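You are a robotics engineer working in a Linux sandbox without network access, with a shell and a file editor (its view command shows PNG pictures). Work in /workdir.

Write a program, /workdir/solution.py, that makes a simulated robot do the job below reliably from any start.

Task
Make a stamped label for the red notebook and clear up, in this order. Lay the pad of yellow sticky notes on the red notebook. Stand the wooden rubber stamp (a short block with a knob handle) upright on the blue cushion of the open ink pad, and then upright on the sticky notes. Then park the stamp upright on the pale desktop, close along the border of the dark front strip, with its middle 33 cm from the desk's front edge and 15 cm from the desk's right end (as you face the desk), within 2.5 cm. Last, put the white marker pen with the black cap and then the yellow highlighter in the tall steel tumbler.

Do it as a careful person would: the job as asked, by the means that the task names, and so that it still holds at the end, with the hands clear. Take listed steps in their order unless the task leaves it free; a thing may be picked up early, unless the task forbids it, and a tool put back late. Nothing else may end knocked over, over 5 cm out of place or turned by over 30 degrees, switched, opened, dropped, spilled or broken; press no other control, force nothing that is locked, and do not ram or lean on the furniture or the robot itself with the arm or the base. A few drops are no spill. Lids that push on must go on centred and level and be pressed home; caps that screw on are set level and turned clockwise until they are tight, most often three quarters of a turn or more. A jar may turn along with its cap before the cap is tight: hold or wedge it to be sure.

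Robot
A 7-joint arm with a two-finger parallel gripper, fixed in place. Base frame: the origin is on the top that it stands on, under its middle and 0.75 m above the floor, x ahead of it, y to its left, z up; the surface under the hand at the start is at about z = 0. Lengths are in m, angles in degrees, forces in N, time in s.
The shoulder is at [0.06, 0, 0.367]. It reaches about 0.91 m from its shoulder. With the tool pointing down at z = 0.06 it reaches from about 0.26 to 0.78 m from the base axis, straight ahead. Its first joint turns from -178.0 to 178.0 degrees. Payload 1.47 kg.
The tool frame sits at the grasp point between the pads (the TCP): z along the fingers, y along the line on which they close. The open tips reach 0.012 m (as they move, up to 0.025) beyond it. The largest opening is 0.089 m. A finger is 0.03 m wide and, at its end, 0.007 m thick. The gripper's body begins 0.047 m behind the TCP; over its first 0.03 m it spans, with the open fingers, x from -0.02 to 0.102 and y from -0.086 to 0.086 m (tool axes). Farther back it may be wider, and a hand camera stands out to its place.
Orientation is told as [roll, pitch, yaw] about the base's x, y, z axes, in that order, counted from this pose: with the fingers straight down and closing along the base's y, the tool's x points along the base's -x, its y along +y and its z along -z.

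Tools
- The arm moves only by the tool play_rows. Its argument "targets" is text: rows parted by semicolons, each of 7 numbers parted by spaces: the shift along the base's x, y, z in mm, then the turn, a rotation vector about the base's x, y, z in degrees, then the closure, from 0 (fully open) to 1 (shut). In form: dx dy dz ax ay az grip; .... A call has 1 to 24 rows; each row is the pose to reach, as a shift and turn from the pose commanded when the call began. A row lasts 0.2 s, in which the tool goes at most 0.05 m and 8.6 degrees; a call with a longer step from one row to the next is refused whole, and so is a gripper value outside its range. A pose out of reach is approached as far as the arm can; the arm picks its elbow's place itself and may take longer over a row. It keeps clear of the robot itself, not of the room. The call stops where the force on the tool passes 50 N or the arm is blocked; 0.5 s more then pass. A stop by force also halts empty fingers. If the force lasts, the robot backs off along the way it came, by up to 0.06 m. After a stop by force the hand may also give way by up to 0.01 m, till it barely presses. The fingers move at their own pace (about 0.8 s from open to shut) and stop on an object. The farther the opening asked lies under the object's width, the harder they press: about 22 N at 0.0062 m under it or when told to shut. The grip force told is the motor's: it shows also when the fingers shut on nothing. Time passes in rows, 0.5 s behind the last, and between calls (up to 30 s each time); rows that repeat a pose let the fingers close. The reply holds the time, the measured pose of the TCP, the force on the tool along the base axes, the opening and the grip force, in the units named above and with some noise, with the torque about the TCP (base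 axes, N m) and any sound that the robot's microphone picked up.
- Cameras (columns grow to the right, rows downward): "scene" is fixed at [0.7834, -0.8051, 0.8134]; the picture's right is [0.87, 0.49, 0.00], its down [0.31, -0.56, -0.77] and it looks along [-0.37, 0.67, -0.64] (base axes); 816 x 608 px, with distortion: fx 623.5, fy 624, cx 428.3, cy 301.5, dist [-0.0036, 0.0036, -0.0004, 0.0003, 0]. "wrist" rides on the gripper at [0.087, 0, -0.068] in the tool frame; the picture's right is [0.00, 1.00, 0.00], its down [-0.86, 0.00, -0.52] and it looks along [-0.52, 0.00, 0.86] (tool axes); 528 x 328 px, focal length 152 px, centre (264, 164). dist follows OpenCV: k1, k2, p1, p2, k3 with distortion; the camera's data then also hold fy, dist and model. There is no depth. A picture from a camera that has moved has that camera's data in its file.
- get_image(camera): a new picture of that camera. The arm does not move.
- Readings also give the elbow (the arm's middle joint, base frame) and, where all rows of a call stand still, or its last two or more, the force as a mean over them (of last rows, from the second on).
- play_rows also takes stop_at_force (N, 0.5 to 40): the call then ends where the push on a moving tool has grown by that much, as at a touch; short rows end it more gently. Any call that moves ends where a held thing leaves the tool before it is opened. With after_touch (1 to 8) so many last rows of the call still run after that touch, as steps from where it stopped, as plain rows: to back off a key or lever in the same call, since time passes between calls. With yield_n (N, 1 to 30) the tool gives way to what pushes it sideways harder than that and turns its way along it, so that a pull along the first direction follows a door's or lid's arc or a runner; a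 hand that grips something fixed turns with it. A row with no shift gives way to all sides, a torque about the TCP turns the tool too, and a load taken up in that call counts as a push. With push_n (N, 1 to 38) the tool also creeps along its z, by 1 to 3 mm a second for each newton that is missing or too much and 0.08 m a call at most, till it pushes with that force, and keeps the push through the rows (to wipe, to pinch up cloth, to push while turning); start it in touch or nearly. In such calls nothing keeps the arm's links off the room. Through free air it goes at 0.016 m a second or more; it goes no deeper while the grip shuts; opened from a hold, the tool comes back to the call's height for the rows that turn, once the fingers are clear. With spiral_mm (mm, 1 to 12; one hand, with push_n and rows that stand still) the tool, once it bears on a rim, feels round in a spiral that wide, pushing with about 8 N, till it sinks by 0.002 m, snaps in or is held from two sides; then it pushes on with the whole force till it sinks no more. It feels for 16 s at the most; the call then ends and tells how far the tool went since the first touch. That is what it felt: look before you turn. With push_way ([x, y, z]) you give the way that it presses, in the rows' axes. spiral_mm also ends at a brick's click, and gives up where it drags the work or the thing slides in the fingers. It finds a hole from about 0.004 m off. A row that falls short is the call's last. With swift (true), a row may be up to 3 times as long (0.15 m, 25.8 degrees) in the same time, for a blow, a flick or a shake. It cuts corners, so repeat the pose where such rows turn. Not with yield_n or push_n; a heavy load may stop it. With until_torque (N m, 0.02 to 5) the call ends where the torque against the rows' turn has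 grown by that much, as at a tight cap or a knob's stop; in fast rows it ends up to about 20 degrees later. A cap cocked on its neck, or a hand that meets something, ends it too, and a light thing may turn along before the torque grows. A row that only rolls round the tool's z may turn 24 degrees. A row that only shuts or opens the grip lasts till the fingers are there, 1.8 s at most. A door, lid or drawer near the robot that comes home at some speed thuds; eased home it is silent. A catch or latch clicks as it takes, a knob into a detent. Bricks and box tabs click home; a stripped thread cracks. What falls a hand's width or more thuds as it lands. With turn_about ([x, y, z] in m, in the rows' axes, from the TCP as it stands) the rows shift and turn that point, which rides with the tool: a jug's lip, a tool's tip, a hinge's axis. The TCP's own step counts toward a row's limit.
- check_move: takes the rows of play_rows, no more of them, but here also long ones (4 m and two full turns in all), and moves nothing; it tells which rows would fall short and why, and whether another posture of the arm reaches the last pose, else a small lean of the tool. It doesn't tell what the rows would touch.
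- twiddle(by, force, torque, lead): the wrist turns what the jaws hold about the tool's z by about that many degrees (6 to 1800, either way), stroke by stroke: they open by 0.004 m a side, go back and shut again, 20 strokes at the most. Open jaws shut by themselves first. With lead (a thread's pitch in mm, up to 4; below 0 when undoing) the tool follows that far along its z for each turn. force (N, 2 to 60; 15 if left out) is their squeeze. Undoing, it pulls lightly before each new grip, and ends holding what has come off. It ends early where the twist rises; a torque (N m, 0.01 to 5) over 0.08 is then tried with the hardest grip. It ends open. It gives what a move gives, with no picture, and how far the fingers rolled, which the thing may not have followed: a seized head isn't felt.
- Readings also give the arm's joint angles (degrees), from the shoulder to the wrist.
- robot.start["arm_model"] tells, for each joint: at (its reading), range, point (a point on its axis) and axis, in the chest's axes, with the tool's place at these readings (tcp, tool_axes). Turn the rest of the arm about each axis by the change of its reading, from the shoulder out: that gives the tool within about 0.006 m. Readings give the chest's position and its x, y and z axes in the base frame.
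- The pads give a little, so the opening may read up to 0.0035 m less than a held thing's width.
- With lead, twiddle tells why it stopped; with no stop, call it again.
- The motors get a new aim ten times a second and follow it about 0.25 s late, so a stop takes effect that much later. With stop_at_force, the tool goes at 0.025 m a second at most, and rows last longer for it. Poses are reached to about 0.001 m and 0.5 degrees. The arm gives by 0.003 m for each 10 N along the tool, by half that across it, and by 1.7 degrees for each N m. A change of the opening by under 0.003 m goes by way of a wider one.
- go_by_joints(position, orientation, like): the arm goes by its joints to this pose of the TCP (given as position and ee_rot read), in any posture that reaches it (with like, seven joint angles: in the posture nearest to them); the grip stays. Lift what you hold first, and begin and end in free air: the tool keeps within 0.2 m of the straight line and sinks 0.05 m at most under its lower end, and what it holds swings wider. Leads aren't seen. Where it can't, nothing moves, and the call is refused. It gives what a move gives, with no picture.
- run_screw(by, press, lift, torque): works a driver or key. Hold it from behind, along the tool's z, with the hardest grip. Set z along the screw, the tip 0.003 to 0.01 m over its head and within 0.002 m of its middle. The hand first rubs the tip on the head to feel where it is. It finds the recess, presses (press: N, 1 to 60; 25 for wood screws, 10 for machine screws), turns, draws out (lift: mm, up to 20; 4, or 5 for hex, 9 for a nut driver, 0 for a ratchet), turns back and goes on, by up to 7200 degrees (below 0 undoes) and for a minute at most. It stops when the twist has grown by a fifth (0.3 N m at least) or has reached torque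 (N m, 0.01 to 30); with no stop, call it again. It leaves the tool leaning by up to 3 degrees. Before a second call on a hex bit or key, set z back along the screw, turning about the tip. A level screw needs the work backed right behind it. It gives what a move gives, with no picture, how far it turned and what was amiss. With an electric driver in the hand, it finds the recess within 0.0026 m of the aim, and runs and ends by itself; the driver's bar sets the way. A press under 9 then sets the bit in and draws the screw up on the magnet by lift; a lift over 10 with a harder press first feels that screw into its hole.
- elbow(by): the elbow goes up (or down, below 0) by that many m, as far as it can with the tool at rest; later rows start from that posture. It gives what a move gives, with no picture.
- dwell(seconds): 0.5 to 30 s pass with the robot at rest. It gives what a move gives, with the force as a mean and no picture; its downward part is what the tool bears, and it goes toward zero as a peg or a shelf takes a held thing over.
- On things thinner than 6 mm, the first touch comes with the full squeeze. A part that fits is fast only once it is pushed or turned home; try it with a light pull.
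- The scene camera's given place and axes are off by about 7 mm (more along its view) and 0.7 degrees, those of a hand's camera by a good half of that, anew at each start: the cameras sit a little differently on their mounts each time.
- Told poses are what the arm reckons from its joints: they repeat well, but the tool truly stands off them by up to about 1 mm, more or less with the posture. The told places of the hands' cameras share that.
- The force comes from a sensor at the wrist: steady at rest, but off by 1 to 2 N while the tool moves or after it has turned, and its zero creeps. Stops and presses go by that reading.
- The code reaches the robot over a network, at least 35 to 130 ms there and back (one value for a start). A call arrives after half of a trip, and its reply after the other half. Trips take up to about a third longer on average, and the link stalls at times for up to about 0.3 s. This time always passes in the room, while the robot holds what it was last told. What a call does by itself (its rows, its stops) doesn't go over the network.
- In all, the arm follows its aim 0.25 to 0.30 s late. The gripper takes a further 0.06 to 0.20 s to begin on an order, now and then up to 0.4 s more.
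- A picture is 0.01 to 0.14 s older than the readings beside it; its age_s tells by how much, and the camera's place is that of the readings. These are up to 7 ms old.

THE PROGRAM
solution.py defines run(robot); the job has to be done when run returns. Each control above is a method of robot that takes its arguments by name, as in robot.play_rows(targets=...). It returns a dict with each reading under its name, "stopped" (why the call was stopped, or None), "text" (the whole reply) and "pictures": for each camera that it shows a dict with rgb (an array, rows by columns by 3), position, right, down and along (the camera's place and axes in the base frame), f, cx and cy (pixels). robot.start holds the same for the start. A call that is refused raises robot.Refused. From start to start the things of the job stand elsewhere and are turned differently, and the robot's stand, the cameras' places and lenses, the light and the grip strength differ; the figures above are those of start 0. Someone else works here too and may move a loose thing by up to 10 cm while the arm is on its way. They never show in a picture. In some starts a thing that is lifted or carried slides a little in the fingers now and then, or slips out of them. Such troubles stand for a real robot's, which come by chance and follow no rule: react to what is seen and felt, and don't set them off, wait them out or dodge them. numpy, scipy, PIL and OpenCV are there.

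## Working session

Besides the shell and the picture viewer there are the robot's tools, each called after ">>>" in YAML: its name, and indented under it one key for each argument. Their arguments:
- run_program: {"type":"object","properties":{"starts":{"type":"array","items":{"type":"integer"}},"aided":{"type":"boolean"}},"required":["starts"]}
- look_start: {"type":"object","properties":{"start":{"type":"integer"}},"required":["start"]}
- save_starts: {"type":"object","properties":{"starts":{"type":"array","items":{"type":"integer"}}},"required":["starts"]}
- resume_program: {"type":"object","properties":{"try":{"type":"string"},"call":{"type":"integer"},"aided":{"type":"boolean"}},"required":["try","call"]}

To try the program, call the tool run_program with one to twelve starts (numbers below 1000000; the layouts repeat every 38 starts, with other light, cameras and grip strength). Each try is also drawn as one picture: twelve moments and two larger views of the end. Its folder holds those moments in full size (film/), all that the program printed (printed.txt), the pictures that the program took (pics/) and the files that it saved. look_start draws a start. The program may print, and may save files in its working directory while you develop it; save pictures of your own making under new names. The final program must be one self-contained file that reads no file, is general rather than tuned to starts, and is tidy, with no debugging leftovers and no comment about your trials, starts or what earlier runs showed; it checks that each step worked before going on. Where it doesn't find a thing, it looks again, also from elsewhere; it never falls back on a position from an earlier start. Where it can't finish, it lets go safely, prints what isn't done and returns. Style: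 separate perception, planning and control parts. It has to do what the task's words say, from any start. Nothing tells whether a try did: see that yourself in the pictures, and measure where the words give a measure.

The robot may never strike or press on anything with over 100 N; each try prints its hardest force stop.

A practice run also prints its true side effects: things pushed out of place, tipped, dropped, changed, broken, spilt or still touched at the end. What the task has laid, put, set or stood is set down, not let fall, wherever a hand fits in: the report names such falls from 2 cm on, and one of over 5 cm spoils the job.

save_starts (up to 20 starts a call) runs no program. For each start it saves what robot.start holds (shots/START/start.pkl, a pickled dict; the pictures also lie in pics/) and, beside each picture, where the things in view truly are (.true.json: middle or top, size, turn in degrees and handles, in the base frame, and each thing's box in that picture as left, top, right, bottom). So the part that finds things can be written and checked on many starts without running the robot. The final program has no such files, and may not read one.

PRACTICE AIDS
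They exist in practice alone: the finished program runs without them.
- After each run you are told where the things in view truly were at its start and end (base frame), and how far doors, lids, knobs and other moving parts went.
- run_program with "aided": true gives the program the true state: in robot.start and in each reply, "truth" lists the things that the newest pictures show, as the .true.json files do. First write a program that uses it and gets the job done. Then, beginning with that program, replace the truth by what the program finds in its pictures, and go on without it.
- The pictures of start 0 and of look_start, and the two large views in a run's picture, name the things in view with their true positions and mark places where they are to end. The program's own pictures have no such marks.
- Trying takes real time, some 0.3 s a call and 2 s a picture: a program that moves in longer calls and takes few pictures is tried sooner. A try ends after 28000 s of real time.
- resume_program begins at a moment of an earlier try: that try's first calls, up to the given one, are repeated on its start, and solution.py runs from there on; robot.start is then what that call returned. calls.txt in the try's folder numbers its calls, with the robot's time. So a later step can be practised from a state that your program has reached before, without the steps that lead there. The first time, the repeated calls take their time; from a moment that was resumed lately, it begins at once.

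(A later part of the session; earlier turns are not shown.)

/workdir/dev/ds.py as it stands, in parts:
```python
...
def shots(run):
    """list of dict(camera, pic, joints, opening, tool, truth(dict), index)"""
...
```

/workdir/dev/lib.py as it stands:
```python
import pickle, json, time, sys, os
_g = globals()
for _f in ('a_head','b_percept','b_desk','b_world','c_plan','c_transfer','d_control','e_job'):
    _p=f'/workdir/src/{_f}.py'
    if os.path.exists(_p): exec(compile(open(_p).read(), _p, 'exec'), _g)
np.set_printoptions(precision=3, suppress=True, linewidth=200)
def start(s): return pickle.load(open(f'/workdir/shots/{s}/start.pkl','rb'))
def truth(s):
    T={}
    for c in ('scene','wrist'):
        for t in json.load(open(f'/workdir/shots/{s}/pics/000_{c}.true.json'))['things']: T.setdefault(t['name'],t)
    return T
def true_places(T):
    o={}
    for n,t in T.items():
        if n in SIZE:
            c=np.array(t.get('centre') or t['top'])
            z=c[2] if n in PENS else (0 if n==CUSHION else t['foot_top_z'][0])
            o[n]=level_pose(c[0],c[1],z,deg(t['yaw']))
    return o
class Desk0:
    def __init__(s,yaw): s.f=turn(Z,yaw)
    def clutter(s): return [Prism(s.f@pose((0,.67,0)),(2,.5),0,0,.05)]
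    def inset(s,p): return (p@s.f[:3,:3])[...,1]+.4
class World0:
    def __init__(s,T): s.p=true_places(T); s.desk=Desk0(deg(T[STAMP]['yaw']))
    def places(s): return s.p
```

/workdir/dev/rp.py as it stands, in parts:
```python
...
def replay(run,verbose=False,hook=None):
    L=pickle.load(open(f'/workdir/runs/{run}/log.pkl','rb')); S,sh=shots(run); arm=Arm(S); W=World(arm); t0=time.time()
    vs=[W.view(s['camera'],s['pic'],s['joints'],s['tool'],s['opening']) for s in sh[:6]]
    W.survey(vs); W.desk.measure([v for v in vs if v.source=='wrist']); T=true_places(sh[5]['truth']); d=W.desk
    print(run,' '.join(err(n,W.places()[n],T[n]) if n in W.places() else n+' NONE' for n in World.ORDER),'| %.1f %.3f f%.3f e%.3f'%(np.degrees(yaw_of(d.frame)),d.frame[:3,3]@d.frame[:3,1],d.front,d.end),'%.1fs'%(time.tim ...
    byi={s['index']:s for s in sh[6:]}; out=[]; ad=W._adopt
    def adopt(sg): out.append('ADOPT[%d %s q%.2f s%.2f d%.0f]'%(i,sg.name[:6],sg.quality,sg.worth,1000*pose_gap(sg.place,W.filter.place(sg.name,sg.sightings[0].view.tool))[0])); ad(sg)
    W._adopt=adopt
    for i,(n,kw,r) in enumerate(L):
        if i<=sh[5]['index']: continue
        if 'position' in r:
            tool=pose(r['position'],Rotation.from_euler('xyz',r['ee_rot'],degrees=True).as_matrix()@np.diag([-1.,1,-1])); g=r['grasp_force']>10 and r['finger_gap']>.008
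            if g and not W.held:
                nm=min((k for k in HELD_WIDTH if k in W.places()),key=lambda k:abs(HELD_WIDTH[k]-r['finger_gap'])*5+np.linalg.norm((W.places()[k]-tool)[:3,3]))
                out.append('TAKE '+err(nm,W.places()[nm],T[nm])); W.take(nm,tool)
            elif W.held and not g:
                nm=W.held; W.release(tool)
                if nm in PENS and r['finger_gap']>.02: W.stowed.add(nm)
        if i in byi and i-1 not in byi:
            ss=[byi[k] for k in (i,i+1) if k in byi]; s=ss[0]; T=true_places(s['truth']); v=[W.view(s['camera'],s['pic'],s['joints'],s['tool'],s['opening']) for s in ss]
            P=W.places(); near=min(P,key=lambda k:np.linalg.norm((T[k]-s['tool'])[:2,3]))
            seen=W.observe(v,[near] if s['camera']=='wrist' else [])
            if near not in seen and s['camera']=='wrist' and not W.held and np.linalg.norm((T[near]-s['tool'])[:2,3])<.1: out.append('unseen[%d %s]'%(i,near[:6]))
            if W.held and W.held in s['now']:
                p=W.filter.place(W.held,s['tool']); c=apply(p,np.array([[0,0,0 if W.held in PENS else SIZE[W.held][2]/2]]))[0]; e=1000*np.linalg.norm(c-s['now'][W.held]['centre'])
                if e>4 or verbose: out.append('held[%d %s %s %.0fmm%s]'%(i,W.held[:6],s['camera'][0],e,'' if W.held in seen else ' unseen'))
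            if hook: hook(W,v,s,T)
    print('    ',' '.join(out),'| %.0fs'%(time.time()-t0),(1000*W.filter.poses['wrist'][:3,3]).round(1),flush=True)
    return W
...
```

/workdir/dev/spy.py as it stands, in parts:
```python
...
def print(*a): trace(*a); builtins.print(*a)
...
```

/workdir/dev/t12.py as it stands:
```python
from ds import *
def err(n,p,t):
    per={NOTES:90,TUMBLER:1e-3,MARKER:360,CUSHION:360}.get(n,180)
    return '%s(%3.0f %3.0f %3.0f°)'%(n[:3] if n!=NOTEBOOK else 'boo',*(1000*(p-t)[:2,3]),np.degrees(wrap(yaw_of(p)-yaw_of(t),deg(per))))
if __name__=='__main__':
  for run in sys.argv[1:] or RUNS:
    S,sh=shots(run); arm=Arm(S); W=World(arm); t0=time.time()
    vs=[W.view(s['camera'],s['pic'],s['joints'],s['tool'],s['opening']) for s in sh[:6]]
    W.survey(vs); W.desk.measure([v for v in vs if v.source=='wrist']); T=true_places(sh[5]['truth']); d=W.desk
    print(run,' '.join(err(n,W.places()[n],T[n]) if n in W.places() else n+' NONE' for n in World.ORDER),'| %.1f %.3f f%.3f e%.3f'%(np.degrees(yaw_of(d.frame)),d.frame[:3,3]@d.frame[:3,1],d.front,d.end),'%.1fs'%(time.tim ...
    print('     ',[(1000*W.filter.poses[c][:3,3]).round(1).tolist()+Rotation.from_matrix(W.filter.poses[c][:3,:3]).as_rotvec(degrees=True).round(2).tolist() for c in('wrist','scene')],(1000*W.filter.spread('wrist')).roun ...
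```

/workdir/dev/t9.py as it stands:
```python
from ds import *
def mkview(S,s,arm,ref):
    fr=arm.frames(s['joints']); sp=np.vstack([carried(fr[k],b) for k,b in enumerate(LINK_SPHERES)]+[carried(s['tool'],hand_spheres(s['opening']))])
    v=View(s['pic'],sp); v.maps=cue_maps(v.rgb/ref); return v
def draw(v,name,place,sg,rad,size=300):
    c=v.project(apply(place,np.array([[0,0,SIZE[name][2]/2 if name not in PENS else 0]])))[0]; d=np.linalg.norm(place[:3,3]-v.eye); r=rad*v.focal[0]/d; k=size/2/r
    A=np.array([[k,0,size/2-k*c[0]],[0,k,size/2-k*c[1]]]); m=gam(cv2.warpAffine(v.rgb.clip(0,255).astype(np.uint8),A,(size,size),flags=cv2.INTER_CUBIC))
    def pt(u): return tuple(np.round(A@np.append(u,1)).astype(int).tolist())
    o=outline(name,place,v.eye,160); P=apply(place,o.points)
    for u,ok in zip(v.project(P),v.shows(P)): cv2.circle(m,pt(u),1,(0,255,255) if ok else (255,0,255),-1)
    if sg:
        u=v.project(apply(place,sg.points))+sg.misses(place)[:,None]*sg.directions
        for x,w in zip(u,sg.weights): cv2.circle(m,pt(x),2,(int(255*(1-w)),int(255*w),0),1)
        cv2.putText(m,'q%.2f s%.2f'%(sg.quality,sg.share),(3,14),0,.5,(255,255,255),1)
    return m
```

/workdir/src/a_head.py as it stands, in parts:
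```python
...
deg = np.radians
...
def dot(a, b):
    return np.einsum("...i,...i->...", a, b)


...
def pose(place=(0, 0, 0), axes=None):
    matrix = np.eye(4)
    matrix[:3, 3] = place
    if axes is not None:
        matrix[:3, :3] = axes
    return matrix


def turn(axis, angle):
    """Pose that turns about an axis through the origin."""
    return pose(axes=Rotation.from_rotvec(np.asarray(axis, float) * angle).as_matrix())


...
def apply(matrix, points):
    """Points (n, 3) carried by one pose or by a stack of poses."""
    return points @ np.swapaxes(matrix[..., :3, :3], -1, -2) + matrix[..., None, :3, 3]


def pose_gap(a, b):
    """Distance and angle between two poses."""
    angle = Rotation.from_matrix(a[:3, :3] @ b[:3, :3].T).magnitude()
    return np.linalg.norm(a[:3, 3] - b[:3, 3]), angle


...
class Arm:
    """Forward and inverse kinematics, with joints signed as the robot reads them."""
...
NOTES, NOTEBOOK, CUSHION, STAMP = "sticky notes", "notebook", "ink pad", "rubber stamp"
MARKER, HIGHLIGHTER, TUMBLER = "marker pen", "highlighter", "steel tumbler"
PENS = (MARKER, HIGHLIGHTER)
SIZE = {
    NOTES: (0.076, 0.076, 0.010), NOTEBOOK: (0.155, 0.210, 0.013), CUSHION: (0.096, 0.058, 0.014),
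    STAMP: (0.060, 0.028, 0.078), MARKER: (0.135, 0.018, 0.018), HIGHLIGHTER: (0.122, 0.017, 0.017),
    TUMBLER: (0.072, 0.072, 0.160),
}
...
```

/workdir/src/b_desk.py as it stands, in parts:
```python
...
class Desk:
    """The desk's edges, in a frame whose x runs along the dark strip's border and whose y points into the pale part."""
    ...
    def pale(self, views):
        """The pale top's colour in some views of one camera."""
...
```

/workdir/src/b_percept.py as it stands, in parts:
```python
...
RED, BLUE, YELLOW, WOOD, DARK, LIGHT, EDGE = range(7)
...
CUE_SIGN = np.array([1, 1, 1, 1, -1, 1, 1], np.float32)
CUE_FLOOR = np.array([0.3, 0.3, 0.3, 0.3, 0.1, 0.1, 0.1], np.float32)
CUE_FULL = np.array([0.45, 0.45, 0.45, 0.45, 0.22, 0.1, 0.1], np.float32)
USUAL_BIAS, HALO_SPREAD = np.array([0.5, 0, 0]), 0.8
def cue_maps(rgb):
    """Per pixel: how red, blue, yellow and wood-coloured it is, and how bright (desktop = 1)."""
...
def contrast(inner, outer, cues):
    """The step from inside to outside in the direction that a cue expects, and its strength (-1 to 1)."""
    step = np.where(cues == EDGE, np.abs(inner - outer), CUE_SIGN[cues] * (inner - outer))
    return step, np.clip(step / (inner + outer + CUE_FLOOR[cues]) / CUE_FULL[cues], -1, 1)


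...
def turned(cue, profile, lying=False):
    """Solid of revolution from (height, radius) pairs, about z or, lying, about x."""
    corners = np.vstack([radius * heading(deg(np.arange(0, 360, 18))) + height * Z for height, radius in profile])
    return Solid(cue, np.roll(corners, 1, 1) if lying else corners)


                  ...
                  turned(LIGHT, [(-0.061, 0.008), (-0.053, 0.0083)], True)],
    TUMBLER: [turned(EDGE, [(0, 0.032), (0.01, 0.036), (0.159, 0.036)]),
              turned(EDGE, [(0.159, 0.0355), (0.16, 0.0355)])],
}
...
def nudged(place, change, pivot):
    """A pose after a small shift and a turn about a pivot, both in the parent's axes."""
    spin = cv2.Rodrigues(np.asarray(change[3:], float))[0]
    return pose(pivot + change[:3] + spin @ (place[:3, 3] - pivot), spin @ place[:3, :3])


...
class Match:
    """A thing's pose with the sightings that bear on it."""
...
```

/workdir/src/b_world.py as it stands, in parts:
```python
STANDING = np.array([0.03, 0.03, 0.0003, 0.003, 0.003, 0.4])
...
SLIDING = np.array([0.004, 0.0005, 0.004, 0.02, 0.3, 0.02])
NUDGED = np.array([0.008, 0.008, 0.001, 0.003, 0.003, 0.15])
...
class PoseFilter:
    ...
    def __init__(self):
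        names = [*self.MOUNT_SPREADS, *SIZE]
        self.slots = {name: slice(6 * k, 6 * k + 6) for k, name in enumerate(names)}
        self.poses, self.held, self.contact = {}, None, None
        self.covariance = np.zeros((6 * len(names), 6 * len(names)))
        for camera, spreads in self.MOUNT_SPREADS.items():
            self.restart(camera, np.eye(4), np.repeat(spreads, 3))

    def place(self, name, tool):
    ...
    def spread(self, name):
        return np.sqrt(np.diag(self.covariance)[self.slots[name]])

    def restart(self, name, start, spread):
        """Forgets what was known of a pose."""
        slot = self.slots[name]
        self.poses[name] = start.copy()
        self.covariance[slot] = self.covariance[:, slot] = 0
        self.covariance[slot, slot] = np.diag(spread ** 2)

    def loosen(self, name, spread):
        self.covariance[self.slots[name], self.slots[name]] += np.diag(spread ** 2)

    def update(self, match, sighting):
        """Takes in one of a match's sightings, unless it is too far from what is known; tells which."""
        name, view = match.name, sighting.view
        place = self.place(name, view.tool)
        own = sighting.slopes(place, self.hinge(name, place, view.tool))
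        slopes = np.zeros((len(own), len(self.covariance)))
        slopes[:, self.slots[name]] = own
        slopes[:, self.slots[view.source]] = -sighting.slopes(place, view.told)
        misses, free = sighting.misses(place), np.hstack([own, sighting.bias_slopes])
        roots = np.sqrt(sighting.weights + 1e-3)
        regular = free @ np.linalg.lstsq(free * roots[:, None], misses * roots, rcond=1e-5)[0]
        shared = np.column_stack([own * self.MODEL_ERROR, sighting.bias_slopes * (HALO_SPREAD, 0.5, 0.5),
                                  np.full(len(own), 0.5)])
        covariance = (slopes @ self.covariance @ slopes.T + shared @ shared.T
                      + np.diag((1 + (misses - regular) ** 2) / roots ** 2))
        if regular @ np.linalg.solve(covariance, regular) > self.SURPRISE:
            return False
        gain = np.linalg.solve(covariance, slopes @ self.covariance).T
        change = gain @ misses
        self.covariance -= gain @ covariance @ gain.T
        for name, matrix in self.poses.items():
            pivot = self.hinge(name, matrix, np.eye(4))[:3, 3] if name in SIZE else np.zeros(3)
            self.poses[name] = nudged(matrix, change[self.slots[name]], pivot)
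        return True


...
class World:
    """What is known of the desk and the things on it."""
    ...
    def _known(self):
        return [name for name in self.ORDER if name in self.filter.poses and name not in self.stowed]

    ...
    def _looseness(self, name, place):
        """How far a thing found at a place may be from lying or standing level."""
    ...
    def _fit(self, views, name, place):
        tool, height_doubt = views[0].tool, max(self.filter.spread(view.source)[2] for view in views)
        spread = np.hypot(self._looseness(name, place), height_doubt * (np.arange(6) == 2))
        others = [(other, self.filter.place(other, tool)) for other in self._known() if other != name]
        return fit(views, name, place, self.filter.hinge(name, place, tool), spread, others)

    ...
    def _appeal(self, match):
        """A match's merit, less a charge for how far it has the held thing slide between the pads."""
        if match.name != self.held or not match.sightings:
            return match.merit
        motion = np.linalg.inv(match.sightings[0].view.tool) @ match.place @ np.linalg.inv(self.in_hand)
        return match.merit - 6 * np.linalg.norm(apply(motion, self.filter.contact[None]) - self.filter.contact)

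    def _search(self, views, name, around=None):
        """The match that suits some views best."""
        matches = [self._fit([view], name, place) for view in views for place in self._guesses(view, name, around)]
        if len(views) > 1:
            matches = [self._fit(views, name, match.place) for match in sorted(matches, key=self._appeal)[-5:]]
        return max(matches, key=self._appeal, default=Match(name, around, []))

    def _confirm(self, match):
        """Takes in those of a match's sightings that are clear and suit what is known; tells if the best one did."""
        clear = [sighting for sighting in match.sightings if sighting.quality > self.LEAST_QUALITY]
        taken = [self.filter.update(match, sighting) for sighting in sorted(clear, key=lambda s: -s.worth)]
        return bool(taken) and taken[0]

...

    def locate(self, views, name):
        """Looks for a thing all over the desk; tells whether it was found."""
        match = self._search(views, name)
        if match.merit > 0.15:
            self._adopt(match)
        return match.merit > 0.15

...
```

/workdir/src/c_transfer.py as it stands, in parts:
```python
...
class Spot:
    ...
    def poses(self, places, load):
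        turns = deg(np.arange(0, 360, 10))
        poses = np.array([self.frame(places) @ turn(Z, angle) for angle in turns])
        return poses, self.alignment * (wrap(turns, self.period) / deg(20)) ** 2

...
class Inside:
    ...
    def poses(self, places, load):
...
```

```bash
cd /workdir && python - <<'E'
p='src/b_world.py'; s=open(p).read()
a=s.index('    def _confirm('); b=s.index('    def locate(')
s=s[:a]+'''    def _confirm(self, matches):
        """Takes in those of some one-view matches that are clear and suit what is known; tells if the best did."""
        clear = sorted((match for match in matches if match.quality > self.LEAST_QUALITY), key=lambda match: -match.worth)
        taken = [self.filter.update(match.name, *match.sightings) for match in clear]
        return bool(taken) and taken[0]

    def _adopt(self, views, name, place):
        """Starts a thing's pose anew."""
        start = np.linalg.inv(views[0].tool) @ place if name == self.held else place
        self.filter.restart(name, start, self._looseness(name, place))
        for view in views:
            self._confirm([self._fit([view], name, self.filter.place(name, view.tool))])

    def _follow(self, views, name, sought):
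        """Updates a thing's pose, looking round it if it isn't just where it was; tells whether it was seen."""
        place = self.filter.place(name, views[0].tool)
        matches = [self._fit([view], name, place) for view in views]
        usual = Match(name, place, [sighting for match in matches for sighting in match.sightings])
        if sought or (usual.quality < self.LEAST_QUALITY and usual.worth > 0.5):
            rival = self._search(views, name, place)
            lead = 0.04 if sought and name != self.held else 0.15
            if (rival.quality > max(self.SURE_QUALITY, usual.quality + lead) and rival.worth > 0.75 * usual.worth
                    and self._appeal(rival) > (0.3 if name == TUMBLER else 0.1 if sought else 0.15)):
                if not self._confirm([self._fit([view], name, rival.place) for view in views]):
                    self._adopt(views, name, rival.place)
                return True
        if self._confirm(matches):
            return True
        if sought and usual.quality > self.SURE_QUALITY and usual.worth > 0.4:
            self.filter.loosen(name, SLIDING if name == self.held else NUDGED)
            return self._confirm(matches)
        return False

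    def survey(self, views):
        """Finds the desk, and the things that aren't known yet, in views of the whole scene."""
        self.desk = self.desk or Desk(views)
        for source in self.filter.MOUNT_SPREADS:
            self.pale[source] = self.desk.pale([view for view in views if view.source == source])
        for view in views:
            view.maps = cue_maps(view.rgb / self.pale[view.source])
        for name in self.ORDER:
            if name not in self.filter.poses:
                self.locate(views, name)
        self.filter.doubt_all()
        for view, name in itertools.product(views, self._known()):
            self._confirm([self._fit([view], name, self.filter.poses[name])])

'''+s[b:]
s=s.replace("            self._adopt(match)\n","            self._adopt(views, name, match.place)\n")
s=s.replace('''    def update(self, match, sighting):
        """Takes in one of a match's sightings, unless it is too far from what is known; tells which."""
        name, view = match.name, sighting.view
''','''    def update(self, name, sighting):
        """Takes in a sighting, unless it is too far from what is known; tells whether it did."""
        view = sighting.view
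''')
s=s.replace('''        for camera, spreads in self.MOUNT_SPREADS.items():
            self.restart(camera, np.eye(4), np.repeat(spreads, 3))
''','''        self.doubt_all()
''').replace("self.poses, self.held, self.contact = {}, None, None","self.poses = {camera: np.eye(4) for camera in self.MOUNT_SPREADS}\n        self.held = self.contact = None")
s=s.replace('''    def loosen(self''','''    def doubt_all(self):
        """Keeps the poses as first guesses only."""
        for name, matrix in self.poses.items():
            self.restart(name, matrix, STANDING if name in SIZE else np.repeat(self.MOUNT_SPREADS[name], 3))

    def loosen(self''')
open(p,'w').write(s)
p='dev/rp.py'; s=open(p).read()
a=s.index("    def adopt("); b=s.index("    W._adopt=adopt")
s=s[:a]+"    def adopt(vs,nm,pl): m=W._fit(vs,nm,pl); out.append('ADOPT[%d %s q%.2f s%.2f d%.0f]'%(i,nm[:6],m.quality,m.worth,1000*pose_gap(pl,W.filter.place(nm,vs[0].tool))[0])); ad(vs,nm,pl)\n"+s[b:]
open(p,'w').write(s)
E
cd dev; (python rp.py 009_start0 010_start1 010_start2 010_start3 010_start6 011_start10 > o1.txt 2>&1 &); python rp.py 011_start12 011_start13 011_start19 011_start34 011_start4 011_start5 011_start7 > o2.txt 2>&1; sleep 10; cat o1.txt o2.txt; python - <<'E'
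from lib import *
for n in SIZE:
    P=np.array([(true_places(truth(s))[n][:3,3]@turn(Z,deg(truth(s)[STAMP]['yaw']))[:3,:3])[:2] for s in range(38) if n in truth(s) and STAMP in truth(s)]); print(n,len(P),P.min(0),P.max(0),(P[:,1]<-.077).sum())
E
```

```text
009_start0 boo( -1   2   0°) sti(  0  -0  -0°) ink( -0   1   0°) hig( -2  -1   0°) rub(  0  -1  -2°) ste( -1  -1   0°) mar(  0  -1  -0°) | 0.0 -0.075 f-0.322 e0.900 19.3s
     TAKE sti( -0  -1  -0°) TAKE rub( -1   0  -2°) TAKE rub(  0   0  -0°) ADOPT[52 sticky q0.86 s0.61 d3] TAKE rub( -1   1   1°) TAKE mar( -0   0  -0°) TAKE hig( -1   2   1°) | 31s [ 1.4 -0.9 -3.8]
010_start1 boo(  3   2   0°) sti( -2   2   0°) ink( -1  -0  -0°) hig(  0  -1   0°) rub( -2   1  -1°) ste( -0  -2   0°) mar( -2   1  -0°) | 0.2 -0.079 f-0.322 e0.952 15.0s
     TAKE sti( -1   1   0°) held[15 sticky w 6mm] held[17 sticky w 6mm] TAKE rub( -1  -0  -1°) held[35 rubber w 5mm] TAKE rub(  2  -2  -2°) held[52 rubber w 4mm] TAKE rub(  2  -1  -0°) held[67 rubber w 6mm] held[69 rubber w 4mm] TAKE mar( -1  -0   0°) held[89 marker w 4mm] held[92 marker w 4mm] TAKE hig(  0   1   0°) held[110 highli w 4mm] held[117 highli w 4mm] | 30s [-0.2 -1.1  2.9]
010_start2 boo(  1  -3  -0°) sti( -1  -1  -1°) ink( -1  -0  -0°) hig( -1   1   0°) rub( -2   1   1°) ste( -1  -0   0°) mar( -2  -1  -0°) | 0.0 -0.076 f-0.318 e0.949 19.2s
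     ADOPT[9 sticky q0.97 s1.00 d87] TAKE sti( -1   0  -0°) ADOPT[17 sticky q0.92 s0.95 d12] TAKE sti( -1   0  -0°) TAKE sti( -1  -0  -1°) TAKE rub( -1   2   1°) TAKE rub( -0   0  -1°) TAKE rub( -1  -0  -0°) TAKE mar( -2  -1   0°) TAKE hig( -0   2   1°) | 34s [-1.5 -1.5 -7. ]
010_start3 boo( -3  -5   0°) sti( -2  -2  -0°) ink( -1  -2  -0°) hig( -2   1   0°) rub( -3  -0  -2°) ste( -1  -1  -0°) mar( -1  -1  -0°) | -0.2 -0.072 f-0.322 e0.948 15.4s
     TAKE sti( -2  -1  -0°) TAKE rub( -2   0  -0°) TAKE rub( -1   0   0°) TAKE rub( -0  -0   1°) TAKE mar( -1  -1  -0°) TAKE hig( -1   1   0°) | 32s [1.7 1.4 0.2]
010_start6 boo( -3   0  -0°) sti(-13  -8  -0°) ink( -1  -1   0°) hig( -2   1  -0°) rub( -1  -2  -0°) ste( -3  -0  -0°) mar( -4  -1  -0°) | 0.0 -0.075 f-0.326 e0.954 18.3s
     ADOPT[9 sticky q0.85 s1.00 d19] TAKE sti( -4   1  -0°) held[15 sticky w 5mm] held[18 sticky w 8mm] held[21 sticky w 7mm] TAKE rub( -0  -2   0°) held[38 rubber w 5mm] held[40 rubber w 5mm] TAKE rub( -1  -1   1°) held[55 rubber w 5mm] held[57 rubber w 6mm] | 24s [0.6 2.  0.6]
011_start10 boo(  2  -4  -0°) sti( -2  -0  -0°) ink( -1  -0  -0°) hig( -1   1  -0°) rub( -3   1  -0°) ste( -1  -0   0°) mar(  1  -0  -1°) | 0.0 -0.076 f-0.322 e0.950 15.8s
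     TAKE sti( -2  -0  -1°) held[16 sticky w 6mm] held[19 sticky w 6mm] TAKE rub( -2   0   0°) held[36 rubber w 5mm] TAKE rub( -0  -0   0°) TAKE rub(  0  -0   1°) TAKE mar(  0  -1  -0°) held[93 marker w 6mm] unseen[112 highli] ADOPT[115 highli q0.85 s1.00 d52] TAKE hig(  1   0   0°) held[121 highli w 9mm] | 30s [ 1.3  1.4 -2.4]
011_start12 boo( -2  -3   0°) sti(  1  -1   0°) ink(  1   1   1°) hig( -1  -1   1°) rub(  1  -1   0°) ste( -1   0  -0°) mar( -1   2  -0°) | 0.2 -0.079 f-0.322 e0.904 18.6s
     ADOPT[12 sticky q0.99 s0.95 d75] TAKE sti( -1  -0   0°) unseen[33 rubber] TAKE rub(  1  -1   1°) TAKE rub(  2   2  -0°) held[56 rubber w 7mm] TAKE rub( -0  -2   1°) TAKE mar( -0   0  -0°) ADOPT[106 steel  q0.86 s0.83 d4] TAKE hig( -0  -1   0°) held[116 highli w 5mm] held[123 highli w 5mm] | 34s [ 3.2 -2.1 -8.4]
011_start13 boo(  2  -6   1°) sti( -0  -2   0°) ink(  0   0   0°) hig( -1  -2  -0°) rub( -1  -0  -4°) ste( -1  -1  -0°) mar( -1  -1  -0°) | 0.0 -0.077 f-0.322 e0.950 16.1s
     TAKE sti( -0  -2   0°) held[15 sticky w 5mm] held[18 sticky w 4mm] TAKE rub( -1  -1  -1°) TAKE rub(  0  -0  -1°) TAKE rub( -1  -1  -1°) TAKE mar( -1  -2   0°) TAKE hig( -0  -2  -0°) ADOPT[114 highli q0.71 s1.00 d129] ADOPT[118 highli q0.83 s0.89 d13] TAKE hig( -2  -2  -0°) ADOPT[127 highli q0.82 s0.89 d10] ADOPT[139 highli q0.84 s1.00 d7] TAKE hig( -2  -3  -0°) held[145 highli w 8mm] | 35s [-2.8 -3.5 -3.8]
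011_start19 boo( -2  -0  -1°) sti( -1  -3   1°) ink( -3   1  -1°) hig( -2   1  -0°) rub( -2   1   0°) ste( -2   2   0°) mar( -0   1   0°) | -0.2 -0.071 f-0.198 e1.053 16.1s
     TAKE sti( -3  -2   0°) held[16 sticky w 8mm] held[18 sticky w 9mm] held[21 sticky w 9mm] TAKE rub(  1   1   0°) held[37 rubber w 5mm] TAKE rub(  1  -0   0°) held[54 rubber w 7mm] | 23s [ 4.7  1.2 -1.4]
011_start34 boo(-23   7   1°) sti(-18  16   0°) ink( -2   1  -1°) hig(-17   8   2°) rub( -2   1   1°) ste(-14  13  -0°) mar(  0   0  -1°) | -45.0 -0.075 f-0.326 e1.004 16.9s
     ADOPT[10 sticky q0.91 s1.00 d21] TAKE sti( -4   1  -0°) held[16 sticky w 5mm] ADOPT[19 marker q0.75 s1.00 d20] held[19 sticky w 5mm] ADOPT[26 notebo q0.94 s0.90 d31] TAKE rub( -1  -0  -1°) held[35 rubber w 5mm] held[37 rubber w 6mm] TAKE rub( -1   0   0°) held[52 rubber w 6mm] held[54 rubber w 6mm] | 23s [-0.3  0.5  5.5]
011_start4 boo( -2   0   0°) sti( -1   2  -0°) ink( -2   1   0°) hig( -1   2  -1°) rub( -3   0   2°) ste( -1   1  -0°) mar(  1   1  -0°) | 0.0 -0.071 f-0.330 e1.004 19.3s
     TAKE sti( -1   1  -0°) held[15 sticky w 10mm] held[17 sticky w 9mm] unseen[30 rubber] TAKE rub(  1   6   0°) held[33 rubber w 10mm] held[35 rubber w 8mm] TAKE rub( -4   3   1°) held[50 rubber w 8mm] held[52 rubber w 9mm] held[55 rubber w 9mm] | 27s [-0.7  1.1  4.3]
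011_start5 boo( -3   0   0°) sti( -1   2  -0°) ink( -2   0   0°) hig(  1  -2   0°) rub( -1   0   0°) ste( -2   1  -0°) mar( -0  -0   0°) | 0.2 -0.078 f-0.322 e1.002 16.4s
     TAKE sti( -1   0  -0°) held[15 sticky w 5mm] held[19 sticky w 5mm] unseen[33 rubber] TAKE rub( -1   0   0°) TAKE rub( -0   0   0°) | 23s [ 0.5  0.9 -0.6]
011_start7 boo(  0   0  -0°) sti( -4  -1  -1°) ink(  0  -1   0°) hig( -3   1  -0°) rub( -4  -3  -1°) ste( -0   1   0°) mar(  0   3  -1°) | -0.2 -0.074 f-0.322 e0.902 15.9s
     TAKE sti( -3  -0  -0°) held[16 sticky w 7mm] held[19 sticky w 7mm] TAKE rub( -2  -2   0°) held[35 rubber w 4mm] TAKE rub( -2  -1   1°) held[52 rubber w 5mm] TAKE rub( -2   0   0°) held[69 rubber w 7mm] held[71 rubber w 5mm] TAKE mar( -1   1  -1°) TAKE hig( -3  -0  -0°) held[113 highli w 8mm] held[116 highli w 8mm unseen] | 29s [-0.9  0.9 -8.4]
sticky notes 38 [ 0.575 -0.363] [ 0.889 -0.091] 38
notebook 38 [ 0.335 -0.339] [ 0.642 -0.091] 38
ink pad 38 [ 0.591 -0.045] [0.873 0.114] 0
rubber stamp 38 [ 0.457 -0.347] [0.957 0.06 ] 25
marker pen 38 [ 0.145 -0.087] [0.559 0.123] 3
highlighter 38 [ 0.091 -0.373] [0.588 0.099] 25
steel tumbler 38 [ 0.233 -0.079] [0.637 0.138] 1
```

```bash
cd /workdir && python - <<'E'
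p='src/b_world.py'; s=open(p).read()
s=s.replace('''        self.filter.doubt_all()
        for view, name in itertools.product(views, self._known()):
            self._confirm([self._fit([view], name, self.filter.poses[name])])
''','''        for _ in range(2):
            matches = [self._fit([view], name, self.filter.poses[name]) for view in views for name in self._known()]
            self.filter.doubt_all()
            self._confirm(matches)
''')
s=s.replace('''        for view in views:
            self._confirm([self._fit([view], name, self.filter.place(name, view.tool))])
''','''        self._confirm([self._fit([view], name, place) for view in views])
''')
open(p,'w').write(s)
p='src/b_percept.py'; s=open(p).read()
s=s.replace('''    TUMBLER: [turned(EDGE, [(0, 0.032), (0.01, 0.036), (0.159, 0.036)]),
              turned(EDGE, [(0.159, 0.0355), (0.16, 0.0355)])],''','''    TUMBLER: [turned(EDGE, [(0, 0.032), (0.01, 0.0355), (0.16, 0.0365)])],''')
s=s.replace("np.where(cues == EDGE, np.abs(inner - outer), CUE_SIGN[cues] * (inner - outer))","np.where(cues == EDGE, np.maximum(outer - inner, 0.6 * (inner - outer)), CUE_SIGN[cues] * (inner - outer))")
s=s.replace("0.45, 0.22, 0.1, 0.1], np.float32)","0.45, 0.22, 0.1, 0.15], np.float32)")
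open(p,'w').write(s)
E
cd dev; cat > rp2.sh <<'E'
(python rp.py 009_start0 010_start1 010_start2 010_start3 010_start6 011_start10 > o1.txt 2>&1 &); python rp.py 011_start12 011_start13 011_start19 011_start34 011_start4 011_start5 011_start7 > o2.txt 2>&1; sleep 10; cat o1.txt o2.txt | sed 's/TAKE //g; s/  */ /g; s/-0\b/0/g'
E
sh rp2.sh
```

```text
009_start0 boo( -1 2 0°) sti( 0 -1 0°) ink( 0 1 0°) hig( -2 -1 0°) rub( 0 -1 -2°) ste( 0 -1 0°) mar( 0 -1 0°) | 0.0 0.075 f0.322 e0.900 17.7s
 sti( 0 -1 0°) rub( -1 0 -1°) rub( 0 0 0°) ADOPT[52 sticky q0.87 s0.64 d3] rub( -1 1 1°) mar( 0 0 0°) hig( -2 2 1°) | 30s [ 1.4 0.6 -4. ]
010_start1 boo( 3 1 0°) sti( -2 1 0°) ink( -1 0 0°) hig( 0 -1 0°) rub( -2 1 -1°) ste( 0 -1 0°) mar( -2 1 0°) | 0.2 0.079 f0.322 e0.954 18.8s
 sti( -1 0 0°) held[15 sticky w 6mm] held[17 sticky w 6mm] rub( -1 0 -1°) held[35 rubber w 5mm] rub( 2 -2 -2°) held[52 rubber w 5mm] rub( 2 -1 0°) held[67 rubber w 6mm] held[69 rubber w 4mm] mar( -1 0 0°) held[89 marker w 4mm] held[92 marker w 4mm] hig( 0 1 0°) held[110 highli w 4mm] held[117 highli w 4mm] | 30s [0.2 -1. 2.9]
010_start2 boo( 1 -3 0°) sti( -2 -1 -1°) ink( -1 0 0°) hig( -1 1 0°) rub( -2 1 1°) ste( -1 0 0°) mar( -2 -1 0°) | 0.0 0.076 f0.318 e0.949 17.9s
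 ADOPT[9 sticky q0.97 s1.00 d87] sti( -1 0 0°) ADOPT[17 sticky q0.92 s0.95 d12] sti( -1 0 0°) sti( -1 0 -1°) rub( -1 2 1°) rub( 0 0 -1°) rub( -1 0 0°) mar( -2 -1 0°) hig( 0 2 1°) | 37s [-1.5 -1.4 -7. ]
010_start3 boo( -3 -5 0°) sti( -3 -2 0°) ink( -1 -2 0°) hig( -3 1 0°) rub( -3 -1 -1°) ste( -1 -1 0°) mar( -1 -1 -1°) | 0.2 0.072 f0.322 e0.948 17.0s
 sti( -2 -1 0°) rub( -2 0 0°) rub( -1 1 2°) rub( -1 0 1°) mar( -1 -1 0°) hig( -1 1 0°) | 31s [1.9 1.4 0.4]
010_start6 boo( -3 -1 0°) sti( -3 0 0°) ink( -1 -1 0°) hig( -3 2 0°) rub( -1 -3 0°) ste( -3 1 0°) mar( -3 0 0°) | 0.0 0.075 f0.326 e0.954 16.6s
 sti( -2 0 0°) held[15 sticky w 12mm] held[18 sticky w 14mm] held[21 sticky w 12mm] rub( 1 -3 0°) held[38 rubber w 6mm] held[40 rubber w 5mm] rub( -1 -2 2°) held[55 rubber w 5mm] held[57 rubber w 7mm] | 24s [ 0.5 1.4 0.9]
011_start10 boo( 2 -4 0°) sti( -2 -1 -1°) ink( -1 0 0°) hig( -1 1 0°) rub( -3 1 0°) ste( 0 0 0°) mar( 1 0 -1°) | 0.0 0.076 f0.322 e0.950 17.2s
 sti( -2 -1 -1°) held[16 sticky w 5mm] held[19 sticky w 5mm] rub( -2 0 0°) held[36 rubber w 5mm] rub( 0 0 0°) rub( 0 0 1°) mar( 0 -1 0°) held[93 marker w 6mm] unseen[112 highli] ADOPT[115 highli q0.85 s1.00 d52] hig( 1 0 0°) held[121 highli w 9mm] | 34s [ 1.4 1.2 -2.3]
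011_start12 boo( -2 -3 0°) sti( 1 -1 0°) ink( 1 1 1°) hig( -1 -2 1°) rub( 1 -1 0°) ste( 0 0 0°) mar( -1 2 0°) | 0.2 0.079 f0.322 e0.904 14.7s
 ADOPT[12 sticky q0.98 s0.95 d75] sti( -1 0 0°) unseen[33 rubber] rub( 1 -1 1°) held[41 rubber w 4mm] rub( 2 2 0°) held[56 rubber w 5mm] rub( 0 -2 1°) mar( 0 0 0°) hig( 0 -1 0°) held[116 highli w 5mm] held[123 highli w 5mm] | 28s [ 3.3 -1.9 -8.4]
011_start13 boo( 2 -5 1°) sti( 0 -2 0°) ink( 0 0 0°) hig( -2 -2 0°) rub( -2 0 -2°) ste( -1 -1 0°) mar( -2 -1 0°) | 0.0 0.077 f0.322 e0.950 20.5s
 sti( 0 -1 0°) held[15 sticky w 7mm] held[18 sticky w 5mm] rub( -1 -1 0°) rub( 0 -1 -1°) rub( -1 -1 -1°) mar( -1 -2 0°) hig( 0 -2 0°) ADOPT[114 highli q0.70 s1.00 d129] ADOPT[118 highli q0.83 s0.89 d12] hig( -2 -2 0°) ADOPT[127 highli q0.82 s0.89 d10] ADOPT[139 highli q0.84 s1.00 d6] hig( -2 -3 0°) | 35s [-2.7 -3.5 -4.2]
011_start19 boo( -2 0 -1°) sti( -2 -2 1°) ink( -3 0 -1°) hig( -2 1 0°) rub( -2 1 0°) ste( -2 2 0°) mar( 0 0 0°) | 0.2 0.071 f0.198 e1.053 15.2s
 sti( -3 -2 0°) held[16 sticky w 8mm] held[18 sticky w 9mm] held[21 sticky w 9mm] rub( 1 0 0°) held[37 rubber w 5mm] held[39 rubber w 4mm] rub( 1 0 0°) held[54 rubber w 7mm] | 22s [ 4.6 1.6 -1.5]
011_start34 boo( -1 -2 1°) sti( -2 2 0°) ink( -2 1 0°) hig( 0 1 1°) rub( -1 1 0°) ste( 0 0 0°) mar( 0 1 -1°) | -45.2 0.073 f0.330 e1.004 18.5s
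 sti( -3 1 0°) held[16 sticky w 10mm] held[19 sticky w 10mm] rub( -1 0 -1°) held[35 rubber w 7mm] held[37 rubber w 9mm] rub( -1 0 0°) held[52 rubber w 8mm] held[54 rubber w 8mm] | 24s [0.4 1. 2.5]
011_start4 boo( -2 0 0°) sti( -1 1 0°) ink( -2 1 0°) hig( -1 1 -1°) rub( -2 0 2°) ste( 0 1 0°) mar( 1 1 0°) | 0.2 0.075 f0.326 e1.005 17.6s
 sti( -1 0 0°) held[15 sticky w 9mm] held[17 sticky w 9mm] unseen[30 rubber] rub( 0 6 0°) held[33 rubber w 10mm] held[35 rubber w 8mm] rub( -4 3 1°) held[50 rubber w 8mm] held[52 rubber w 9mm] held[55 rubber w 9mm] | 25s [0.5 0.7 4.3]
011_start5 boo( -4 0 0°) sti( -1 1 0°) ink( -1 0 0°) hig( 1 -2 0°) rub( -1 0 0°) ste( 0 0 0°) mar( 0 0 0°) | 0.2 0.078 f0.322 e1.002 16.0s
 sti( -1 0 0°) held[15 sticky w 5mm] held[19 sticky w 5mm] unseen[33 rubber] rub( -1 0 0°) rub( 0 0 0°) | 22s [ 0.6 0.8 0.6]
011_start7 boo( 0 0 0°) sti( -4 -1 -1°) ink( 1 0 0°) hig( -3 1 0°) rub( -4 -3 -1°) ste( 1 1 0°) mar( 0 3 -1°) | 0.2 0.074 f0.322 e0.902 14.9s
 sti( -3 0 0°) held[16 sticky w 6mm] held[19 sticky w 6mm] rub( -2 -2 0°) rub( -2 -1 1°) held[52 rubber w 4mm] rub( -2 0 0°) held[69 rubber w 6mm] held[71 rubber w 4mm] mar( -1 1 -1°) hig( -3 0 0°) held[113 highli w 7mm] | 32s [-1. 0.8 -7.9]
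```

```bash
cd /workdir/dev && cat > t19.py <<'E'
from t12 import *
import lib
for run in ('011_start4','011_start34','011_start12'):
    S,sh=shots(run); arm=Arm(S); W=World(arm)
    vs=[W.view(s['camera'],s['pic'],s['joints'],s['tool'],s['opening']) for s in sh[:6]]
    W.survey(vs); F=W.filter
    ms=[W._fit([v],n,F.poses[n]) for v in vs for n in W._known()]; keep={k:v.copy() for k,v in F.poses.items()}
    def run_(sel,lbl):
        F.poses.update({k:v.copy() for k,v in keep.items()}); F.poses['wrist']=np.eye(4); F.doubt_all(); W._confirm([m for m in ms if sel(m)])
        print(run,lbl,(1000*F.poses['wrist'][:3,3]).round(1),Rotation.from_matrix(F.poses['wrist'][:3,:3]).as_rotvec(degrees=True).round(2),(1000*F.spread('wrist')[:3]).round(1))
    run_(lambda m:True,'all')
    for n in SIZE: run_(lambda m:m.name!=n,'no '+n)
    for h in (2,5):
        lib.HALO_SPREAD=h; run_(lambda m:True,'halo%d'%h)
    lib.HALO_SPREAD=.8
E
python t19.py
```

```text
011_start4 all [2.  1.7 5.2] [-0.05 -0.3   0.12] [1.1 1.  0.7]
011_start4 no sticky notes [2.  1.4 5.5] [-0.06 -0.3   0.09] [1.1 1.  0.8]
011_start4 no notebook [2.4 1.5 5.5] [-0.06 -0.33  0.15] [1.2 1.  0.8]
011_start4 no ink pad [2.3 1.4 5.2] [-0.07 -0.32  0.08] [1.3 1.1 0.8]
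011_start4 no rubber stamp [1.4 1.6 4.3] [-0.08 -0.23  0.12] [1.2 1.1 0.8]
011_start4 no marker pen [1.6 1.8 5.2] [-0.07 -0.28  0.1 ] [1.2 1.  0.8]
011_start4 no highlighter [1.6 1.9 5.4] [-0.05 -0.26  0.11] [1.2 1.1 0.8]
011_start4 no steel tumbler [2.5 2.2 5.3] [ 0.01 -0.32  0.11] [1.3 1.1 0.8]
011_start4 halo2 [2.1 1.5 5.1] [-0.07 -0.3   0.11] [1.1 1.  0.7]
011_start4 halo5 [2.1 1.5 5.1] [-0.07 -0.3   0.11] [1.1 1.  0.7]
011_start34 all [-0.8  2.6  2.8] [-0.02  0.21 -0.35] [1.1 1.  0.7]
011_start34 no sticky notes [-1.1  2.2  2.8] [-0.06  0.24 -0.35] [1.1 1.1 0.7]
011_start34 no notebook [0.  2.3 3.1] [-0.02  0.12 -0.3 ] [1.2 1.1 0.8]
011_start34 no ink pad [-1.4  3.   3.1] [ 0.05  0.28 -0.36] [1.2 1.1 0.7]
011_start34 no rubber stamp [-0.4  2.7  2.5] [-0.    0.18 -0.35] [1.1 1.1 0.7]
011_start34 no marker pen [-0.3  2.1  2.4] [-0.11  0.16 -0.33] [1.1 1.1 0.7]
011_start34 no highlighter [-0.8  2.9  2.9] [ 0.    0.21 -0.33] [1.1 1.1 0.7]
011_start34 no steel tumbler [-0.9  2.5  2.7] [-0.02  0.22 -0.36] [1.2 1.2 0.8]
011_start34 halo2 [-0.8  2.4  2.7] [-0.03  0.21 -0.35] [1.1 1.  0.7]
011_start34 halo5 [-0.9  2.4  2.6] [-0.03  0.22 -0.35] [1.1 1.  0.7]
011_start12 all [ 2.6 -1.7 -9.5] [0.36 0.34 0.03] [1.3 1.2 0.8]
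011_start12 no sticky notes [ 2.9 -1.6 -9.2] [0.39 0.3  0.06] [1.4 1.2 0.9]
011_start12 no notebook [ 2.5 -1.2 -9.3] [ 0.42  0.33 -0.  ] [1.3 1.3 0.8]
011_start12 no ink pad [ 2.5 -1.  -8.8] [0.44 0.35 0.03] [1.4 1.3 0.9]
011_start12 no rubber stamp [ 2.8 -2.  -9.8] [0.33 0.33 0.02] [1.3 1.3 0.8]
011_start12 no marker pen [ 2.3 -1.8 -9.6] [0.35 0.36 0.01] [1.3 1.2 0.8]
011_start12 no highlighter [ 2.8 -2.3 -9.6] [0.27 0.31 0.04] [1.4 1.2 0.8]
011_start12 no steel tumbler [ 2.1 -2.1 -9.9] [0.33 0.39 0.03] [1.3 1.4 0.8]
011_start12 halo2 [ 2.5 -1.9 -9.8] [0.34 0.34 0.03] [1.3 1.2 0.8]
011_start12 halo5 [ 2.5 -2.  -9.9] [0.34 0.35 0.03] [1.3 1.2 0.8]
```

```bash
cd /workdir/dev && cat > t20.py <<'E'
from t12 import *
from scipy.optimize import least_squares
for run in sys.argv[1:]:
    S,sh=shots(run); arm=Arm(S); W=World(arm)
    vs=[W.view(s['camera'],s['pic'],s['joints'],s['tool'],s['opening']) for s in sh[:6]]
    W.survey(vs); F=W.filter; items=[]
    for s in sh:
        if s['camera']!='wrist' or s['grip']>10: continue
        v=W.view(s['camera'],s['pic'],s['joints'],s['tool'],s['opening']); T=true_places(s['truth'])
        for n in SIZE:
            if n in s['now'] and n!=NOTEBOOK and not(n in PENS and T[n][2,3]>.012):
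                m=fit([v],n,T[n],pose(T[n][:3,3]),np.array([.01,.01,.01,.003,.003,.1]),[(k,T[k]) for k in T if k!=n])
                if m.quality>.7 and m.sightings[0].share>.6: items.append((v,n,T[n],m.sightings[0]))
        v.maps=None; v.rgb=None
    def res(x,free):
        x=x*free; out=[]
        for v,n,p,g in items:
            cam=v.told@nudged(np.eye(4),x[:6],np.zeros(3)); L=(apply(p,g.points)-cam[:3,3])@cam[:3,:3]; u=L[:,:2]/L[:,2:]
            u=u*(1+x[6]+x[7]*dot(u,u)[:,None])*v.focal+v.centre+x[10:12]*100
            out.append((g.edges-dot(u,g.directions)-x[8]*100*g.bias_slopes[:,0]-x[9]*100)*np.sqrt(g.weights)/max(1,.0007/g.pixel_size))
        return np.concatenate(out+[x*1e-3])
    print(run,'f',S['pictures']['wrist']['f'],S['pictures']['wrist']['cx'],S['pictures']['wrist']['cy'],len(items),'survey',(1000*F.poses['wrist'][:3,3]).round(1))
    for free in ([1]*6+[0,0,1,1,0,0],[1]*7+[0,1,1,0,0],[1]*12):
        r=least_squares(res,np.zeros(12),args=(np.array(free),),loss='soft_l1',x_scale=.01); x=r.x*free
        print('   ',(1000*x[:3]).round(1),np.degrees(x[3:6]).round(2),'f%% %.2f k1 %.4f halo %.2f bloat %.2f c'%(100*x[6],x[7],100*x[8],100*x[9]),(100*x[10:]).round(1),'cost %.0f n %d'%(r.cost,len(r.fun)))
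E
(python t20.py 011_start4 011_start19 009_start0 > o1.txt 2>&1 &) ; python t20.py 011_start34 011_start12 010_start1; sleep 5; cat o1.txt
```

```text
011_start34 f 152.2 264.0 164.0 36 survey [-1.2  2.7  2.9]
    [-1.2 -1.1 10.4] [-0.11  0.19 -0.43] f% 0.00 k1 0.0000 halo 0.42 bloat -0.02 c [0. 0.] cost 802 n 2295
    [-1.1 -1.1 10. ] [-0.11  0.19 -0.43] f% 0.16 k1 0.0000 halo 0.43 bloat -0.02 c [0. 0.] cost 801 n 2295
    [-1.4 -0.8 11.2] [-0.58  0.16 -0.44] f% 0.03 k1 -0.0029 halo 0.44 bloat -0.05 c [-0.3  1.5] cost 786 n 2295
011_start12 f 152.2 264.0 164.0 65 survey [ 2.6 -1.5 -9.7]
    [ 3.1 -2.9 -7.8] [0.26 0.29 0.04] f% 0.00 k1 0.0000 halo 0.82 bloat 0.02 c [0. 0.] cost 1649 n 4146
    [ 3.1 -2.8 -8.3] [0.26 0.3  0.03] f% 0.27 k1 -0.0000 halo 0.82 bloat 0.01 c [0. 0.] cost 1640 n 4146
    [ 2.6 -2.9 -8.1] [0.3  0.16 0.04] f% 0.38 k1 -0.0015 halo 0.82 bloat -0.00 c [-0.8 -0.2] cost 1613 n 4146
010_start1 f 152.2 264.0 164.0 66 survey [0.2 0.1 2.4]
    [-0.3 -2.6  6.2] [-0.39 -0.01 -0.15] f% 0.00 k1 0.0000 halo 0.73 bloat -0.08 c [0. 0.] cost 1625 n 4341
    [-0.3 -2.6  5.3] [-0.4  -0.02 -0.14] f% 0.43 k1 -0.0000 halo 0.74 bloat -0.07 c [0. 0.] cost 1608 n 4341
    [-0.4 -2.7  5.3] [-0.38 -0.03 -0.14] f% 0.42 k1 0.0001 halo 0.73 bloat -0.07 c [-0.1 -0.1] cost 1607 n 4341
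011_start4 f 152.2 264.0 164.0 30 survey [2.3 2.  5.4]
    [ 1.4 -4.5 10.7] [-0.45 -0.2   0.1 ] f% -0.00 k1 0.0000 halo 0.45 bloat -0.03 c [0. 0.] cost 760 n 1966
    [ 1.5 -4.6 10.3] [-0.46 -0.21  0.1 ] f% 0.17 k1 -0.0000 halo 0.46 bloat -0.02 c [0. 0.] cost 759 n 1966
    [ 1.6 -5.  10. ] [-0.49 -0.25  0.11] f% 0.93 k1 -0.0053 halo 0.45 bloat -0.03 c [-0.  -0.3] cost 717 n 1966
011_start19 f 152.2 264.0 164.0 29 survey [4.8 5.6 0. ]
    [4.3 1.8 6.8] [-0.16  0.7   0.22] f% 0.00 k1 0.0000 halo 0.30 bloat 0.03 c [0. 0.] cost 573 n 1895
    [4.3 1.8 7.1] [-0.16  0.7   0.22] f% -0.11 k1 0.0000 halo 0.30 bloat 0.02 c [0. 0.] cost 572 n 1895
    [3.7 1.6 6.9] [0.04 0.45 0.19] f% 0.02 k1 0.0011 halo 0.29 bloat 0.02 c [-1.3 -0.7] cost 547 n 1895
009_start0 f 152.2 264.0 164.0 57 survey [ 3.1 -0.6 -4.6]
    [ 1.7 -1.  -4. ] [-0.33 -0.22  0.24] f% 0.00 k1 0.0000 halo 0.38 bloat 0.02 c [0. 0.] cost 1383 n 3655
    [ 1.7 -1.  -3.6] [-0.33 -0.21  0.24] f% -0.19 k1 -0.0000 halo 0.39 bloat 0.01 c [0. 0.] cost 1380 n 3655
    [ 1.3 -0.9 -3.5] [-0.38 -0.28  0.24] f% -0.21 k1 -0.0000 halo 0.39 bloat 0.01 c [-0.6  0.2] cost 1368 n 3655
```

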